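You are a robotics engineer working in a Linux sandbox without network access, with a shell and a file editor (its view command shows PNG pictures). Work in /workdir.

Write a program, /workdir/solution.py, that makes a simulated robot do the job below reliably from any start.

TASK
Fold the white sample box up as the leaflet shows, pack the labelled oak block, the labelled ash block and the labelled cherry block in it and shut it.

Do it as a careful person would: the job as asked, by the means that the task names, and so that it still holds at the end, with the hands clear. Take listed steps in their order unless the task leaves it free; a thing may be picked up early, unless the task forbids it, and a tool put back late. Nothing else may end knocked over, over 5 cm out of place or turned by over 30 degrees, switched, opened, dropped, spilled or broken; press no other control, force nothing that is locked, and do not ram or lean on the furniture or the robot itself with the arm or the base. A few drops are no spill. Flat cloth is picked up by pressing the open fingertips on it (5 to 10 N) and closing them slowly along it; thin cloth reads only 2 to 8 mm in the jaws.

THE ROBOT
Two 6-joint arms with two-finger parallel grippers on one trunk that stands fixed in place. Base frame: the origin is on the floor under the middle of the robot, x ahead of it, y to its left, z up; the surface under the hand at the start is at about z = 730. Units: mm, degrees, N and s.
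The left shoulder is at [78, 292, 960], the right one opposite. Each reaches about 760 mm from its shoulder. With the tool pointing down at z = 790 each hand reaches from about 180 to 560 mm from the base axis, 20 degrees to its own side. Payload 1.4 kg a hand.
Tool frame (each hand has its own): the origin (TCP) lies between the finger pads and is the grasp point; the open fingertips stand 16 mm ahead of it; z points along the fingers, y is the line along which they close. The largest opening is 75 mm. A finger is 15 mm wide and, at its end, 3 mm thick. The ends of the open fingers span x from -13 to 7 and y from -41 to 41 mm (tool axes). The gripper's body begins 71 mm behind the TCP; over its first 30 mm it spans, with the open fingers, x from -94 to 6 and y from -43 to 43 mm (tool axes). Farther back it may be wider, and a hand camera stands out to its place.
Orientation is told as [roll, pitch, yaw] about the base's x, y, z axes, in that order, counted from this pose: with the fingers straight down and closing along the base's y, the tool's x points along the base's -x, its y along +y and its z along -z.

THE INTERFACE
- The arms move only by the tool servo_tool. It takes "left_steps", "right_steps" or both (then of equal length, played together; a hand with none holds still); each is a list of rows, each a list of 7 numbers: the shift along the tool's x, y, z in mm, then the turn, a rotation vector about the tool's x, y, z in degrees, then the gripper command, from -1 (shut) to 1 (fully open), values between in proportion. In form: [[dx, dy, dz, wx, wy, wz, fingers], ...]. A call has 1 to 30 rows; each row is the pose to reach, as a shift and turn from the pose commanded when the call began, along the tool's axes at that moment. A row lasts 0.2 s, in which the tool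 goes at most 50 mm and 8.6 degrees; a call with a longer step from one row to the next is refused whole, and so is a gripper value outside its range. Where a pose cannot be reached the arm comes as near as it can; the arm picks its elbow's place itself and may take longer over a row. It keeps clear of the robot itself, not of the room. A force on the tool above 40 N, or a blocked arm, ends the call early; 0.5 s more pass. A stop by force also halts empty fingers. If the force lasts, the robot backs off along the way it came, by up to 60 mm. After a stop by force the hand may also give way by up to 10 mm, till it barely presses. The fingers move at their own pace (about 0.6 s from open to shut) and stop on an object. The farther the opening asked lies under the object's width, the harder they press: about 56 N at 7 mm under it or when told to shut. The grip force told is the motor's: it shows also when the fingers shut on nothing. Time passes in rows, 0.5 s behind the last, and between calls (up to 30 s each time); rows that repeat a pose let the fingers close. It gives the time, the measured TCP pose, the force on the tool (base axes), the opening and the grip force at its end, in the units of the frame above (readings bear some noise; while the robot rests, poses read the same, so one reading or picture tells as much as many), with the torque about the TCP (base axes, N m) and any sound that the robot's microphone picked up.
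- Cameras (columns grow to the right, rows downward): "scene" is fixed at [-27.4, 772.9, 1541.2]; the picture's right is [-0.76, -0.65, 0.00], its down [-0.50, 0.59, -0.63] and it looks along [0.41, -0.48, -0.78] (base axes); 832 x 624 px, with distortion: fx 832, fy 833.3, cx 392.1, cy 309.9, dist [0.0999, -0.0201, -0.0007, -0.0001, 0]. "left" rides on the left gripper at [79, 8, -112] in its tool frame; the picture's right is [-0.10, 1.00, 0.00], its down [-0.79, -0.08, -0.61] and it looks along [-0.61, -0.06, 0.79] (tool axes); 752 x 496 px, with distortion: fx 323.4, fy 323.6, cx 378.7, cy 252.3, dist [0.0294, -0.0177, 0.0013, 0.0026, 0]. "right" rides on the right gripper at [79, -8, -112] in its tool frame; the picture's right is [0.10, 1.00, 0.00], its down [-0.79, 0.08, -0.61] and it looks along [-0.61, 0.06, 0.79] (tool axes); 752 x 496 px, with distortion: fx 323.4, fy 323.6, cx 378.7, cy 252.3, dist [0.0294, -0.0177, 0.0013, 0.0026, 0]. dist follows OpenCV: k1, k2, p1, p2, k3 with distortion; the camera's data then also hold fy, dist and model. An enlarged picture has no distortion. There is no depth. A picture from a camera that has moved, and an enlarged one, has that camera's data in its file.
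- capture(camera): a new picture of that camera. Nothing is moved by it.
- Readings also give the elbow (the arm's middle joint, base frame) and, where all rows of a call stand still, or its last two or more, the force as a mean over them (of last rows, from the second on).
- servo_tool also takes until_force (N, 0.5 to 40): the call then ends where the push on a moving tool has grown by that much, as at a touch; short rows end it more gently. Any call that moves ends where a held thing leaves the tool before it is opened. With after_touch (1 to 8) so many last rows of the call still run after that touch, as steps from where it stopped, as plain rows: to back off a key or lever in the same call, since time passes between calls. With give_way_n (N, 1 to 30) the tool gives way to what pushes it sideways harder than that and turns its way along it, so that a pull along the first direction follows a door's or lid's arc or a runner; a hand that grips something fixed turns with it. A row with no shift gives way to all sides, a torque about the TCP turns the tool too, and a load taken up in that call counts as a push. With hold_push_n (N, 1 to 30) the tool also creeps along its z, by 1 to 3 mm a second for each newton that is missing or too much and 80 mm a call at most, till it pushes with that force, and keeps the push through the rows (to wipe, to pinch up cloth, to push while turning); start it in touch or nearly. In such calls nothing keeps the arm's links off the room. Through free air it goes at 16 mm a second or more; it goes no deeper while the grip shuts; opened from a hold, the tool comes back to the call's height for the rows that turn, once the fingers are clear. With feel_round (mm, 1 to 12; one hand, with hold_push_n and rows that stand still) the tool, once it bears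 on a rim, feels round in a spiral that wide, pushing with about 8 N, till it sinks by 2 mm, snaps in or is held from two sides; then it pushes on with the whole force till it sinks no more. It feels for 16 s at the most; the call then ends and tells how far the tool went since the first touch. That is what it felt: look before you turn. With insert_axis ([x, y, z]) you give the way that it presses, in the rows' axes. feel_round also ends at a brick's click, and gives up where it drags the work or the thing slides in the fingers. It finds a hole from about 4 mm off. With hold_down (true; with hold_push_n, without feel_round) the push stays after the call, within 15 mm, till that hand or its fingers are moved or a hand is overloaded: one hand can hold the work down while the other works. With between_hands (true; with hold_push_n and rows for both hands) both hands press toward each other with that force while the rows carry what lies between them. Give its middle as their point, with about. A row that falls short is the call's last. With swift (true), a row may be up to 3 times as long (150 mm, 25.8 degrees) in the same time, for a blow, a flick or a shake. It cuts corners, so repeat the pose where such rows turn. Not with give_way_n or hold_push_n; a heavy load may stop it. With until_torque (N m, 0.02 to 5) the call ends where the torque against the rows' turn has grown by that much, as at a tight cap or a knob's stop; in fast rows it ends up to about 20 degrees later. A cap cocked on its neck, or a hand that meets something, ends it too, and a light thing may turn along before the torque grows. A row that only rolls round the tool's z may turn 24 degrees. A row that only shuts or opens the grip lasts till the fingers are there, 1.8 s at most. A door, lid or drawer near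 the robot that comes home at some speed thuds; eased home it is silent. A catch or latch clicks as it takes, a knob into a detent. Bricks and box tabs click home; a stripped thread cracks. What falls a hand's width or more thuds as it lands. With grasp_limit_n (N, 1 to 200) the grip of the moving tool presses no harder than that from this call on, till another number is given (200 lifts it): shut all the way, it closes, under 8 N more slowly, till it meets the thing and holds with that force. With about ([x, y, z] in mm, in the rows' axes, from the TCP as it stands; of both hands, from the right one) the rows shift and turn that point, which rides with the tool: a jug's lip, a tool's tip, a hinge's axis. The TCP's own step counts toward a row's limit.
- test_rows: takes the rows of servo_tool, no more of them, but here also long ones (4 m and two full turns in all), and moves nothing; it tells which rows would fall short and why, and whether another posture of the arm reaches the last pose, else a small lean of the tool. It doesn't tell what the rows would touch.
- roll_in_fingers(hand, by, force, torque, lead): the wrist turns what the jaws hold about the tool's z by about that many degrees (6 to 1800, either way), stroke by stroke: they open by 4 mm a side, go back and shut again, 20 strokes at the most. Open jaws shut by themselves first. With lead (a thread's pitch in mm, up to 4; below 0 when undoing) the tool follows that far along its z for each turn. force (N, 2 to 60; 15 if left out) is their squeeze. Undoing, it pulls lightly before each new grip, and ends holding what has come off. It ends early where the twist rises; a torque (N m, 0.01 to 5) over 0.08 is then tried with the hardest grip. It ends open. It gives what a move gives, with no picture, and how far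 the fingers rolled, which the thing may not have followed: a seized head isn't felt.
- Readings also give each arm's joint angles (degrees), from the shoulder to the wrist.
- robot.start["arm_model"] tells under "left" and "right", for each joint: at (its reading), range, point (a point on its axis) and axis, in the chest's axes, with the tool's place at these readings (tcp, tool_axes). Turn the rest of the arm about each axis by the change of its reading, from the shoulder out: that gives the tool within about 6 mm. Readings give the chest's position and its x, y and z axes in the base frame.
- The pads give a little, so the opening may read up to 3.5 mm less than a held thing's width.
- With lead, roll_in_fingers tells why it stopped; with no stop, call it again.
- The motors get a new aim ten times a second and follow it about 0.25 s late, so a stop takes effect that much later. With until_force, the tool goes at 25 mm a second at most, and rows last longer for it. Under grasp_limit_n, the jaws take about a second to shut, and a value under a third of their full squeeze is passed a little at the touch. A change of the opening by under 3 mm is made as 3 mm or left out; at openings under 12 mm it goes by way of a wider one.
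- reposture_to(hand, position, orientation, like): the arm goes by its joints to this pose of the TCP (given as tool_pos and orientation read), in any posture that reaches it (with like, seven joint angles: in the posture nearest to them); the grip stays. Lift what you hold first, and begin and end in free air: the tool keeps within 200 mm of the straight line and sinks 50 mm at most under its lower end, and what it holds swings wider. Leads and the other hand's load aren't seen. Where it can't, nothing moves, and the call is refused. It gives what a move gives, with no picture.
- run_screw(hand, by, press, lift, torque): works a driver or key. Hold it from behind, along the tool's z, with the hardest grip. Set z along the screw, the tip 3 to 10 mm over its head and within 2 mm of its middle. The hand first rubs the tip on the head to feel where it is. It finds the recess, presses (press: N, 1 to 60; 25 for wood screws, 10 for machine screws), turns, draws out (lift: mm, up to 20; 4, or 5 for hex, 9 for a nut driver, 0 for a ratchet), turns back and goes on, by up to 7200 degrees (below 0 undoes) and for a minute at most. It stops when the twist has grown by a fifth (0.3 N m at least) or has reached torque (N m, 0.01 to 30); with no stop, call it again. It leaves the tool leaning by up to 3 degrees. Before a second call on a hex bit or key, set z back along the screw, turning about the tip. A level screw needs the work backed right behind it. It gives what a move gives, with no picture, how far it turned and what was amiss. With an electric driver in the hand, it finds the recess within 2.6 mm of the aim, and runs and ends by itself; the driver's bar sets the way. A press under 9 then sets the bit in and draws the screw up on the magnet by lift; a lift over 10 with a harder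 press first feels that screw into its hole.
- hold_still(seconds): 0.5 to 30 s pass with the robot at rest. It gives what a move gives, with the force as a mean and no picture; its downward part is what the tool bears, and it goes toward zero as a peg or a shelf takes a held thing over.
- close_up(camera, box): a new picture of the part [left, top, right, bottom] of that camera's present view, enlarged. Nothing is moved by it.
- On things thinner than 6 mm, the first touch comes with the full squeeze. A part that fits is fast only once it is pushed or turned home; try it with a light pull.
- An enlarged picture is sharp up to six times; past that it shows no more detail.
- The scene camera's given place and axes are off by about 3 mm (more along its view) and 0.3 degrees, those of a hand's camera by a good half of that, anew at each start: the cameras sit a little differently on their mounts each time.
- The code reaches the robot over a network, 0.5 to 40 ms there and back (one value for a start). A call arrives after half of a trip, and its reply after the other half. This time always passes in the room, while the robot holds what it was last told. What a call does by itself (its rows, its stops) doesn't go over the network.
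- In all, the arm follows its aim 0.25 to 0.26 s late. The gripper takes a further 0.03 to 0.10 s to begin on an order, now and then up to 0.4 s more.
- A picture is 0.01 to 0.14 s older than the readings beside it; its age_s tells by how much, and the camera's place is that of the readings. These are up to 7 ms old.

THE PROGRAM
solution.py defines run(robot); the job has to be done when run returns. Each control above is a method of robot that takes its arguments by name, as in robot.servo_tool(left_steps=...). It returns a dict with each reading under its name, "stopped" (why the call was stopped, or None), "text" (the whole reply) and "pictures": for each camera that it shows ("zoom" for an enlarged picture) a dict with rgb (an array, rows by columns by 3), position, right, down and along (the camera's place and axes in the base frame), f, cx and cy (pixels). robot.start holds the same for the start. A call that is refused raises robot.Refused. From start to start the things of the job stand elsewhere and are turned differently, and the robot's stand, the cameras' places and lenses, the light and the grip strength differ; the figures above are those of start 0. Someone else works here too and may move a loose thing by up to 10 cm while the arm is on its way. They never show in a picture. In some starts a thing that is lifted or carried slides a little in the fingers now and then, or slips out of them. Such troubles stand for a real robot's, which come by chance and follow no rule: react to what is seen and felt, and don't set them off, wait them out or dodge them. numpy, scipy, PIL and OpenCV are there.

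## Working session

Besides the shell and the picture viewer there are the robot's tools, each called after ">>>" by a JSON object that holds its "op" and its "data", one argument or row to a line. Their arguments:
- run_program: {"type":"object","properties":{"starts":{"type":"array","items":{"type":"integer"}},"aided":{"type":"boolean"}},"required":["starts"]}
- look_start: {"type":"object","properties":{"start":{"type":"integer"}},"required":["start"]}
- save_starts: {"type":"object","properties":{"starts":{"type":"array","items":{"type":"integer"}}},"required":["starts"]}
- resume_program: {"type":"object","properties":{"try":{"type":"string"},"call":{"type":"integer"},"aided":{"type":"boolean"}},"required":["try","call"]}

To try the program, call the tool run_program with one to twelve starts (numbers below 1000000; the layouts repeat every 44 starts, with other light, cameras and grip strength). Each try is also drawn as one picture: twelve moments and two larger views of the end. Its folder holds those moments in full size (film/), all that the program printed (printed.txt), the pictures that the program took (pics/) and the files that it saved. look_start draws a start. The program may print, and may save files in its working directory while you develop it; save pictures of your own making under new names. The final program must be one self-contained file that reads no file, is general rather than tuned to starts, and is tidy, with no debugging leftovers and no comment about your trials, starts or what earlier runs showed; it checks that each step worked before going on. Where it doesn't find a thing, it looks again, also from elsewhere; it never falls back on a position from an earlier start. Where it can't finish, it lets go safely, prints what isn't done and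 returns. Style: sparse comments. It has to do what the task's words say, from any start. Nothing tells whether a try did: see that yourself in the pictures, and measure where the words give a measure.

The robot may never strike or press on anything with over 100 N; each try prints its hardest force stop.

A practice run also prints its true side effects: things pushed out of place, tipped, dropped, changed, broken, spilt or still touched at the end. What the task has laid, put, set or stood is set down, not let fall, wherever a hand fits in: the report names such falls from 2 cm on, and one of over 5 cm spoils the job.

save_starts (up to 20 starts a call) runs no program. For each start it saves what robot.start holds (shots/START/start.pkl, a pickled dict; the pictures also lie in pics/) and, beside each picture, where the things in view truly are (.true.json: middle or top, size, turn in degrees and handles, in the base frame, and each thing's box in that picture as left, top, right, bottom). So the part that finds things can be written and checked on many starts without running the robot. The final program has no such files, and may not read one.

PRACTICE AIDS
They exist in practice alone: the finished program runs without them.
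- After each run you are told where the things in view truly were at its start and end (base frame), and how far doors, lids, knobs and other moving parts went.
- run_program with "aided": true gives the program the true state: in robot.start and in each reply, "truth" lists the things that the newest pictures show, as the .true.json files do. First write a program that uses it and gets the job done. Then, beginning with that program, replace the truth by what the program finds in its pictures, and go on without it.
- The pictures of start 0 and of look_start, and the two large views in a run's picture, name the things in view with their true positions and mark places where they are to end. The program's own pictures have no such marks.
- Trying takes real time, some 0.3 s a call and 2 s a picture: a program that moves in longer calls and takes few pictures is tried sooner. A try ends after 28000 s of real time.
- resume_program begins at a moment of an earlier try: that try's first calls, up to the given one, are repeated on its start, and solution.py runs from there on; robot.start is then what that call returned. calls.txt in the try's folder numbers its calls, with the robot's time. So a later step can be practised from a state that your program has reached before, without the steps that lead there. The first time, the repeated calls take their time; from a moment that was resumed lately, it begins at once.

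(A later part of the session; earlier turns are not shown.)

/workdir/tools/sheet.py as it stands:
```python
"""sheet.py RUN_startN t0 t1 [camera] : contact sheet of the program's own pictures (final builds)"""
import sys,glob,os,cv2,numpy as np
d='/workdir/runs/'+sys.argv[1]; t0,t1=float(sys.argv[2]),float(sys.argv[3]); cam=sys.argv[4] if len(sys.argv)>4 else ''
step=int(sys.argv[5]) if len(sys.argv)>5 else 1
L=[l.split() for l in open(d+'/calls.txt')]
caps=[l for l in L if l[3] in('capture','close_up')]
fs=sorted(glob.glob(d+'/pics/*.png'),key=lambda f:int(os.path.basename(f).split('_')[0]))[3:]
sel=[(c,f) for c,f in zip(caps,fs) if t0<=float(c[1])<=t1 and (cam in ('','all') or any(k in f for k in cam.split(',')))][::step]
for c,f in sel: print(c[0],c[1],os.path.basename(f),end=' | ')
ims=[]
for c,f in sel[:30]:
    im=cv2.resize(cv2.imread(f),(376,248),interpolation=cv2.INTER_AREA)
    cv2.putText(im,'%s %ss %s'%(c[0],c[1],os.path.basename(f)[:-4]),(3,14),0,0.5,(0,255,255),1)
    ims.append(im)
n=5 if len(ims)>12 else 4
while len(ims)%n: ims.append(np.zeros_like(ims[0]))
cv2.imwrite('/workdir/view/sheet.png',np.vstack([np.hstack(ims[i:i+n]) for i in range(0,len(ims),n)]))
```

View /workdir/view/a.png

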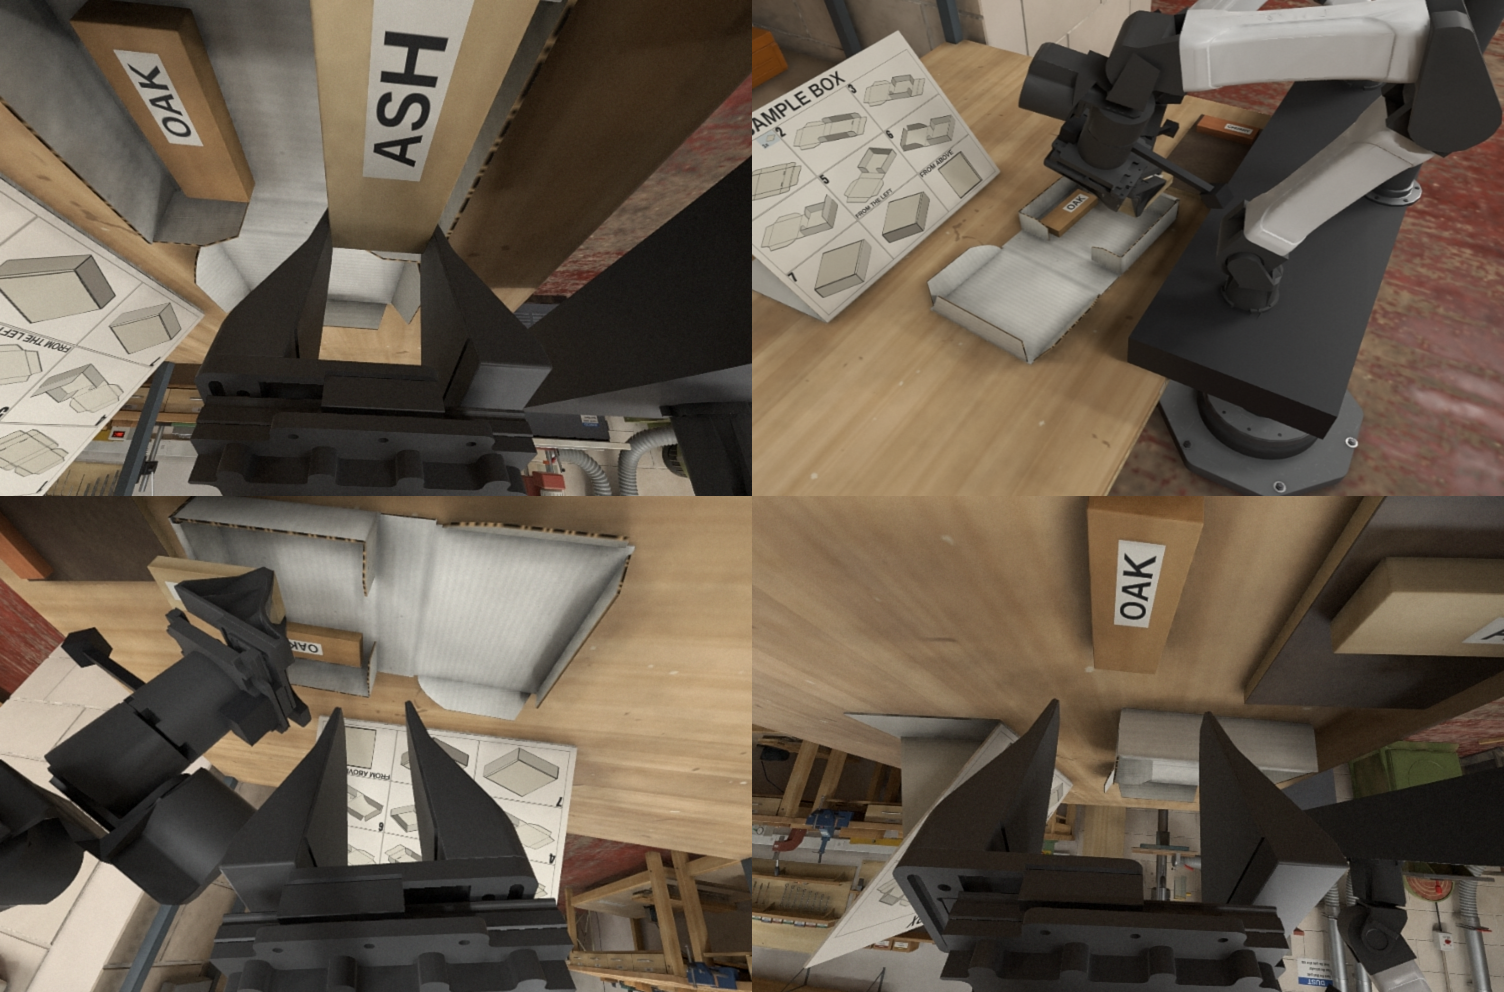

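View /workdir/runs/095_start2204/film.png

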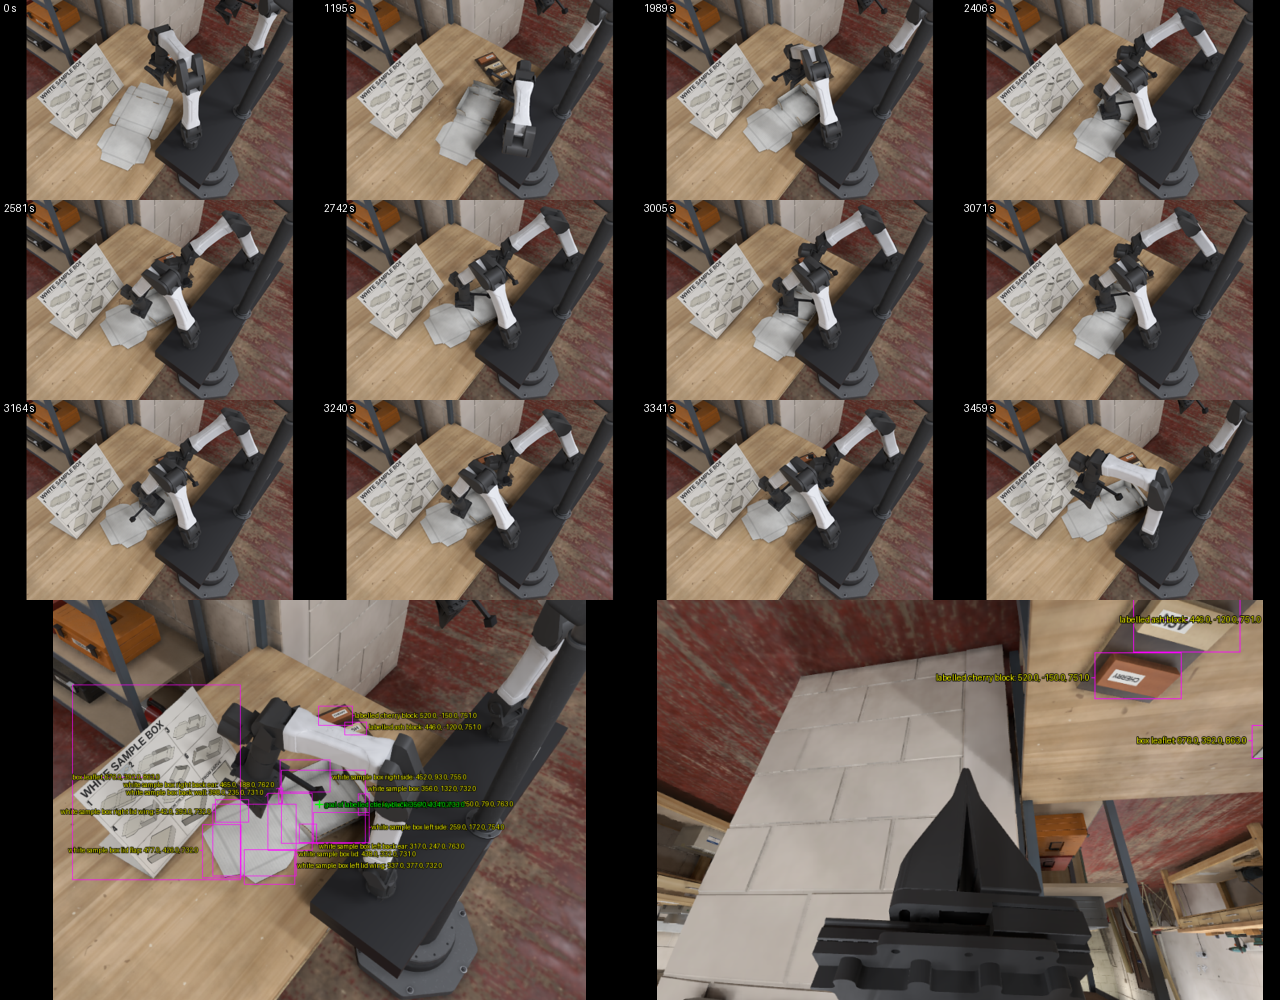

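```bash
cd /workdir; cat runs/095_start2204/printed.txt
```

```text
Not done: locking the front wall, folding the lid's flaps, packing the blocks, shutting the lid (the front wall keeps springing back).
```

```bash
cd /workdir; python3 - <<'E'
L=[l.split() for l in open('runs/095_start2204/calls.txt')]
# segments between close_ups (checks)
last=0;out=[]
for i,l in enumerate(L):
    if l[3]=='close_up':
        n=sum(1 for x in L[last:i] if x[3]=='servo_tool'); r=sum(1 for x in L[last:i] if x[3]=='reposture_to')
        out.append('%s@%d(%d%s)'%(l[0],float(l[1]),n,'r'*r)); last=i
print(' '.join(out))
E
```

```text
53@88(20) 73@131(13) 95@174(15) 118@219(14rr) 138@256(12) 159@298(12rr) 180@341(14) 201@384(13) 229@435(18) 248@469(12) 276@515(18) 304@563(18) 324@600(13) 353@646(19) 373@683(13) 392@720(12) 413@766(14) 431@799(11) 465@849(23) 501@911(25) 518@939(10) 534@960(9) 554@1022(13) 597@1073(31rr) 616@1106(12) 652@1161(23rr) 671@1218(12) 706@1270(25) 726@1307(13) 756@1352(20) 787@1401(21) 821@1450(21rrr) 850@1493(18r) 870@1535(13) 898@1578(18) 920@1623(13rr) 948@1668(18) 968@1713(13) 998@1767(20) 1027@1826(19) 1046@1864(12) 1064@1899(11) 1082@1934(11) 1101@1970(12) 1121@2008(13) 1150@2053(19) 1168@2091(11) 1200@2157(21r) 1209@2177(4r) 1225@2210(9) 1245@2271(13) 1280@2318(25) 1299@2356(12) 1326@2390(17) 1354@2424(18) 1379@2454(15) 1405@2487(16) 1425@2534(13) 1450@2569(15) 1477@2608(17) 1504@2649(17) 1531@2685(17) 1558@2723(17) 1585@2768(17) 1593@2783(4) 1612@2822(12) 1629@2850(10) 1649@2911(13) 1682@2956(23) 1702@2997(13) 1729@3030(17) 1756@3064(17) 1785@3099(19) 1805@3146(13) 1831@3184(16) 1858@3217(17) 1885@3258(17) 1911@3296(16) 1937@3329(16) 1964@3371(17) 1993@3422(19) 2001@3436(4)
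```

```bash
cd /workdir; python3 tools/sheet.py 095_start2204 80 1360 zoom >/dev/null; cp view/sheet.png view/s1.png; python3 tools/sheet.py 095_start2204 1360 2500 zoom >/dev/null; cp view/sheet.png view/s2.png; sed -n 1,310p src/fold.py
```

```text
# ---------------------------------------------------------------- folding

# name: the crease's middle, the way out, the flap's width, and how far along the crease a hand may work
FLAPS = {'side+': ((96.5, 0), (1, 0), 47.0, 60), 'side-': ((-96.5, 0), (-1, 0), 47.0, 60),
         'wing+': ((92.2, 230), (1, 0), 39.5, 30), 'wing-': ((-92.2, 230), (-1, 0), 39.5, 30),
         'tuck': ((0, 297.2), (0, 1), 39.1, 50),
         'front': ((0, -86.5), (0, -1), 99.5, 15), 'inner': ((0, -141.4), (0, -1), 44.6, 15)}


class Flap(Work):
    """Jaws across a crease whose flap lies on the table, the outer pad on the flap."""

    def __init__(self, cell, arm, name, shift, flip, lean, tilt):
        super().__init__(cell, arm, shift, flip, lean, tilt)
        crease, out, self.length, _ = FLAPS[name]
        self.name, self.out, self.lean, self.tilt = name, vec(*out, 0), lean, tilt
        self.axis = np.cross(UP, self.out)
        self.crease = vec(*crease, 0) + shift * self.axis
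        self.R = leaning(np.degrees(np.arctan2(out[1], out[0])) + 90 * flip, lean)
        self.outer = np.sign(self.out @ self.R[:, 1])
        self.cost = abs(lean) / 3 + abs(shift) / 25

    @classmethod
    def ways(cls, cell, name, leans=(0,), tilts=(0,), span=None):
        span = span or FLAPS[name][3]
        return [cls(cell, arm, name, shift, flip, lean, tilt) for arm in cell.arms.values()
                for shift in np.linspace(-span, span, 5 if span > 30 else 3)
                for flip in (1, -1) for lean in leans for tilt in tilts]

    def aim(self, reach, height, tilt, width, push=0.0, lift=0.0, finger=1):
        """The outer (or inner) fingertip `reach` beyond the crease, the tool leaning outward by `tilt`."""
        at = sole(self.lean) + vec(0, finger * self.outer * width / 2, 0)
        pose = placed(self.crease + self.out * reach + UP * height, rv(self.axis * tilt) @ self.R, at)
        return Aim(pose, UP * lift - self.out * push, at, width)

    def tip(self, finger=1):
        p = self.where(sole(self.lean) + vec(0, finger * self.outer * self.arm.read('opening') / 2, 0)) - self.crease
        return p @ self.out, p[2]

    def off_line(self, spots):
        return np.abs((spots - self.crease) @ self.axis)


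class Pinch(Flap):
    """Squeezes the flap's edge against the inner finger's foothold and tips it up, so that it stays ajar."""
    PRESS, WIDTH, WIDEST, SHARE = 19.5, 66.0, 75.0, 0.85

    def __init__(self, *manner):
        super().__init__(*manner)
        self.ajar, self.level, self.wide = max(0, self.cell.angles[self.name]), 0.0, self.WIDTH + 8
        self.inset = min(self.WIDTH - self.length * cos(self.ajar), 42)

    def straddle(self, inset, tilt, width, press=0.0, share=1.0, opening=None):
        """The inner finger stands `inset` behind the crease and bears that share of the press."""
        aim = self.aim(-inset, CARD, -tilt, width, finger=-1)
        at = aim.at * (1, 2 * share - 1, 1)
        return pressing(aim._replace(at=at, opening=width if opening is None else opening), press)

    def flat(self, width, press, opening=None):
        return self.straddle(self.inset, self.level - np.degrees(CARD / width), width, press, self.SHARE, opening)

    def land(self):
        """Sets one fingertip on the card and the other on the table, and feels how level the jaws are."""
        self.touch(self.straddle(self.inset, -np.degrees(CARD / self.wide), self.wide, share=0.5), 12)
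        self.level = np.degrees((self.tip()[1] - self.tip(-1)[1] + CARD) / self.wide)
        self.go(self.flat(self.wide, self.PRESS))

    def outline(self):
        return [lifted(self.straddle(self.inset, 0, self.wide), 45), self.straddle(self.inset, -3, self.wide, self.PRESS),
                self.straddle(self.inset, self.tilt + 1, self.WIDTH - 5, self.PRESS)]

    def firmest(self):
        """The hardest press that the arm has room for here."""
        for press in np.arange(26, self.PRESS, -1.5):
            aims = stacked([self.straddle(self.inset, tilt, self.WIDTH, press) for tilt in (-3, self.tilt)])
            margin, led, lead = loaded(self.cell, self.arm, moved(self.frame(), aims))
            if min(*margin, *(110 - lead), *(between(led, bulk(self.cell.other(self.arm))) - 8)) > 0:
                return press
        return self.PRESS

    def run(self):
        L, ajar, press = self.length, self.ajar, self.firmest()
        # Too light a grip loses the edge, too hard a one pulls the inner finger off its foothold.
        grip = ((12.5, 16, 10) if ajar < 6.5 else (7, 10, 5))[self.cell.failures.total() % 3]
        self.land()
        self.go(self.flat(self.WIDTH, press, 0), hold=9, grasp_limit_n=grip)
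        note('   pinch', press, grip)  #D
        told(self, 'shut')  #D
        if self.arm.read('opening') > self.WIDEST:
            self.inset -= self.arm.read('opening') - self.WIDEST + 2
            self.go(self.flat(self.WIDEST - 2, 7, self.WIDEST - 3), hold=4)
            self.go(self.flat(self.WIDEST - 2, press, self.WIDEST - 3))
            told(self, 'slid')  #D
        held, foot, aims, tilt = self.arm.read('opening'), -self.tip(-1)[0], [], 0.0
        for angle in np.arange(ajar + 3, 90, 3):
            reach = held + L * (cos(angle) - cos(ajar)) + 1.5 * (sin(angle) - sin(ajar))
            height = L * sin(angle) - 1.5
            tilt = np.degrees(np.arctan2(height, reach) - np.arcsin(min(1, (L * sin(ajar) + 1.5) / np.hypot(reach, height))))
            aim = self.straddle(foot, self.level + tilt, reach * cos(tilt) + height * sin(tilt), press,
                                min(1, self.SHARE + (angle - ajar) / 20), 0)
            # A crease sets only with time, and the edge may slip off before the end.
            aims += [aim._replace(force=aim.force - 3 * self.out * min(1, (tilt + 3) / 15))] * (2 if angle > 17 else 1)
            if tilt > self.tilt:
                break
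        if held > L - 4:
            self.go(*aims, hold=12)
            told(self, 'top', True)  #D
            self.go(self.straddle(foot + 1, tilt, min(75, self.arm.read('opening') + 10), 8),
                    self.straddle(foot + 1, tilt / 2, self.wide - 2, 5))
        clear = self.straddle(foot + 1, 0, self.wide)
        self.go(pressing(clear, 3), lifted(clear, 6), lifted(self.straddle(foot - 8, 0, self.wide), 55))


class FrontPinch(Pinch):
    """The inner finger has to stand on the narrow wall top, or two creases share the bend and both spring back."""
    WIDTH, WIDEST = 54.0, 49.0


class Nip(Pinch):
    """Shuts the jaws on a flap that is ajar: its edge stays on the outer pad while the hand rises with it."""
    PRESS, OVER, SLANT = 12.0, 110.0, 4.0

    def holding(self, angle, width, press=1.0):
        L, tilt = self.length, min(self.SLANT, 90 - angle)
        edge = vec(L * cos(angle) + 1.5 * sin(angle), 1.5 + L * sin(angle) - 1.5 * cos(angle))
        aim = self.aim(*(edge - L * sin(self.ajar) * vec(sin(tilt), cos(tilt))), tilt - self.level, width or CARD)
        return pressing(aim._replace(at=aim.at * (1, 0, 1), opening=width), press)

    def outline(self):
        return super().outline()[:2] + [self.holding(self.OVER, 0)]

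    def run(self):
        reach, angles = self.length * cos(self.ajar), np.arange(self.ajar, 90 - self.SLANT)
        widths = (self.length * sin(self.ajar) * cos(angles + self.SLANT) + CARD) / sin(angles + self.SLANT)
        self.land()
        self.go(self.flat(self.WIDTH, self.PRESS, self.WIDTH - 1), hold=2, grasp_limit_n=200)
        aims = [self.holding(self.ajar, width, 9) for width in np.linspace(61, reach, int((61 - reach) / 4) + 2)]
        for width in np.linspace(reach, 13, max(2, int((reach - 13) / 3.2) + 1))[1:]:
            angle = np.interp(-width, -widths, angles)
            aims += [self.holding(angle, width, np.interp(angle, (15, 40), (6, 2.5)))] * 2
        self.go(*aims, hold=1)
        self.go(*[self.holding(a, 0) for a in np.linspace(min(angle + 12, 90), 90, 6)], grasp_limit_n=50)
        self.go(*[self.holding(a, 0) for a in np.linspace(90, self.OVER, 4)], hold=17)
        told(self, 'over', True)  #D
        loose = self.holding(85, 0, 0)._replace(opening=50.0)
        self.go(self.holding(85, 0, 0))
        self.go(loose, loose, lifted(loose, 45), grasp_limit_n=200)


class Hook(Flap):
    """Lays a flap that stands half upright almost flat on its panel, so that it springs back upright."""
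    MOMENT, OVER = 200.0, 172.0  # N mm that a crease takes; degrees

    def behind(self, angle, moment=0.0):
        r = self.length - 16
        return self.aim(r * cos(angle) + 1.5 * sin(angle), 1.5 + r * sin(angle) - 1.5 * cos(angle), 5, 30,
                        moment / r * sin(angle), moment / r * cos(angle))

    def strain(self, spots):
        return self.off_line(spots) / 25

    def edge(self, gap):
        angle = self.cell.angles[self.name]
        return self.aim(self.length * cos(angle) + 18 * sin(self.tilt) + gap, self.length * sin(angle) - 18, self.tilt, 60)

    def outline(self):
        return [lifted(self.edge(12), 45), self.edge(12), self.behind(90, 200), self.behind(160, 300)]

    def run(self):
        ajar, over = self.cell.angles[self.name], self.OVER
        self.stand(self.edge(12), 0)
        self.go(self.edge(0), *[self.behind(angle, self.MOMENT * np.clip((angle - ajar) / (ajar + 15), 0, 1))
                                for angle in np.linspace(max(70, ajar + 10), over - 15, 6)], self.behind(over, 1.4 * self.MOMENT))
        self.cell.wait(5)
        told(self, 'over', True)  #D
        self.go(*[self.behind(a, m) for a, m in zip(np.linspace(over, 80, 5)[1:], self.MOMENT * vec(0.5, 0.2, 0, 0))],
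                self.aim(16, self.length - 16, 5, 46), self.aim(16, 75, 5, 46), step=15)


class Tilt(Wall):
    """Bends a side that stands half upright inward, as far as its ears allow."""
    OVER = 144.0

    def outline(self):
        return super().outline() + [self.aim(118), self.aim(self.OVER)]

    def run(self):
        self.take()
        self.go(*[pressing(self.aim(angle), 2) for angle in np.linspace(90, self.OVER, 10)[1:]], hold=2)
        self.cell.wait(5)
        told(self, 'over', True)  #D
        self.go(*map(self.aim, np.linspace(self.OVER, 96, 7)[1:]))
        self.leave()


def chain(front, top, inner, back=0.0):
    """Reach and height of the front wall's top and of a point `back` from the inner wall's edge, and that wall's slope."""
    slopes = np.cumsum((front, top, inner))
    points = np.cumsum(vec(48.2, 6.7, 44.6 - back)[:, None] * np.c_[cos(slopes), sin(slopes)], 0) + (0, 1.5)
    return points[0], points[2] + 1.5 * vec(sin(slopes[2]), -cos(slopes[2])), slopes[2]


class Front(Flap):
    """Jaws on the faces of the inner wall, with the front wall following."""

    def grasped(self, front, top, depth, opening=0.0, load=0.0):
        _, tip, slope = chain(front, top, 0, depth)
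        return self.aim(*tip, 90 - slope, max(opening, 3), load * sin(front), load * cos(front))._replace(opening=opening)

    def strain(self, spots):
        return self.off_line(spots) / 25

    def rest(self):
        return vec(*(max(0, self.cell.angles[name]) for name in family('front')))

    def clasp(self):
        self.arm.grip(0.0, hold=2, grasp_limit_n=50)
        told(self, 'grasp', True)  #D
        if self.arm.read('opening') < 1.2:
            raise Trouble('the front wall is not in the jaws')

    def release(self, aim, way):
        loose = aim._replace(opening=34.0)
        self.go(aim, loose, loose, loose._replace(pose=backed(loose.pose, way)), grasp_limit_n=200)


class Raise(Front):
    """Hooks the front wall up by its far edge, grasps that, and stands the wall up."""
    DEPTH = 9.0
    # The three creases' angles, the push and the jaws' opening while the edge rides on the outer pad.
    WAY = (0, 3, 8, 6, 30), (1, 6, 11, 6, 30), (5, 9, 16, 5.5, 30), (12, 12, 21, 4.5, 22), (22, 14, 25, 3.7, 14)

    def riding(self, front, top, inner, push=0.0, width=30.0, gap=0.0):
        _, edge, slope = chain(front, top, inner)
        tip = edge - np.clip(chain(*self.rest())[1][1], 6, 15) * vec(sin(self.tilt), cos(self.tilt))
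        lift = np.clip(min(200, 12 * slope) - push * edge[1], 0, 200) / edge[0] * (push > 0)
        return self.aim(tip[0] + gap, max(tip[1], 0), self.tilt, width, push, lift)

    def outline(self):
        start = self.riding(*self.rest(), gap=11)
        return [lifted(start, 40), start, self.riding(22, 14, 26, 4), self.grasped(48, 28, self.DEPTH, 34),
                self.grasped(82, 14, self.DEPTH, 0, 3)]

    def run(self):
        rest = self.rest()
        start = self.riding(*rest, gap=11)
        press = 3.0 * (apply(start.pose, start.at)[2] < 2)
        (self.touch if press else self.stand)(start, 2 * press)
        self.go(pressing(self.riding(*rest), press, -2 * self.out), pressing(self.riding(*rest), press, -5.5 * self.out), step=4)
        told(self, 'edge')  #D
        way = [(np.maximum(rest, step[:3]), *step[3:]) for step in self.WAY if sum(step[:3]) > rest.sum() - 8]
        self.go(*[self.riding(*state, push, width) for state, push, width in way or [(rest, 3.7, 14)]], step=8)
        told(self, 'up', True)  #D
        self.clasp()
        self.go(self.grasped(48, 28, self.DEPTH, 0, 3), step=8, hold=2)
        told(self, 'lifted', True)  #D
        self.follow(*[self.grasped(*state, self.DEPTH, 0, 2.5) for state in np.linspace((57, 24), (82, 14), 4)])
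        self.cell.wait(3)
        told(self, 'stood', True)  #D
        self.release(self.grasped(52, 18, self.DEPTH), 40)


class Crease(Front):
    """Grasps the inner wall as deep as the wall top, and bends both over there."""
    DEPTH, RADIUS = 52.5, 47.0

    def astride(self, back=0.0):
        front, top, inner = self.rest()
        end, edge, _ = chain(front, top, inner)
        slope = np.clip(front + 0.6 * (top + inner), 62, 92)
        along, across = vec(cos(slope), sin(slope)), vec(sin(slope), -cos(slope))
        span = (edge - end) @ across
        return self.aim(*(end + across * span / 2 + along * (back - 1)), 90 - slope, min(abs(span) + 28, 70), finger=0)

    def outline(self):
        return [self.astride(72), self.astride(), self.grasped(84, 6, self.DEPTH, 14, 4.5),
                pressing(self.grasped(28, 74, self.DEPTH), 4)]

    def radius(self):
        """How far the fingertips are from the front wall's foot."""
        return np.linalg.norm(np.subtract(self.tip(0), (0, 1.5)))

    def run(self):
        self.go(self.astride(62), ease=True)
        self.arm.settle()
        self.go(self.astride(), step=10, ease=True)
        self.arm.settle()
        told(self, 'astride', True)  #D
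        self.clasp()
        if self.radius() > self.RADIUS + 3.5:
            deeper = self.astride(self.RADIUS - self.radius())._replace(opening=20.0)
            self.arm.grip(20.0, hold=1)
            self.go(deeper, step=2, hold=1)
            self.clasp()
        front, top, inner = self.rest()
        states = np.linspace((front, np.clip(0.6 * (top + inner), 62 - front, 92 - front)), (84, 6), 6)
        self.follow(*[self.grasped(*state, self.DEPTH, 0, load) for state, load in zip(states[1:], (1.5, 3, 4, 4, 4))])
        self.cell.wait(2)
        told(self, 'stood r%.1f' % self.radius(), True)  #D
        # A light grip lets the fingertips give way where they reach beyond the crease.
        self.go(self.grasped(70, 16, self.DEPTH + 2), hold=3, grasp_limit_n=17)
        told(self, 'deep r%.1f' % self.radius(), True)  #D
        self.go(*[pressing(self.grasped(*state, self.DEPTH + 4), press)
                  for *state, press in np.linspace((60, 28, 2), (28, 74, 4), 8)], hold=14)
        told(self, 'bent', True)  #D
        self.release(self.grasped(44, 42, self.DEPTH + 4), 70)


class Roll(Flap):
```

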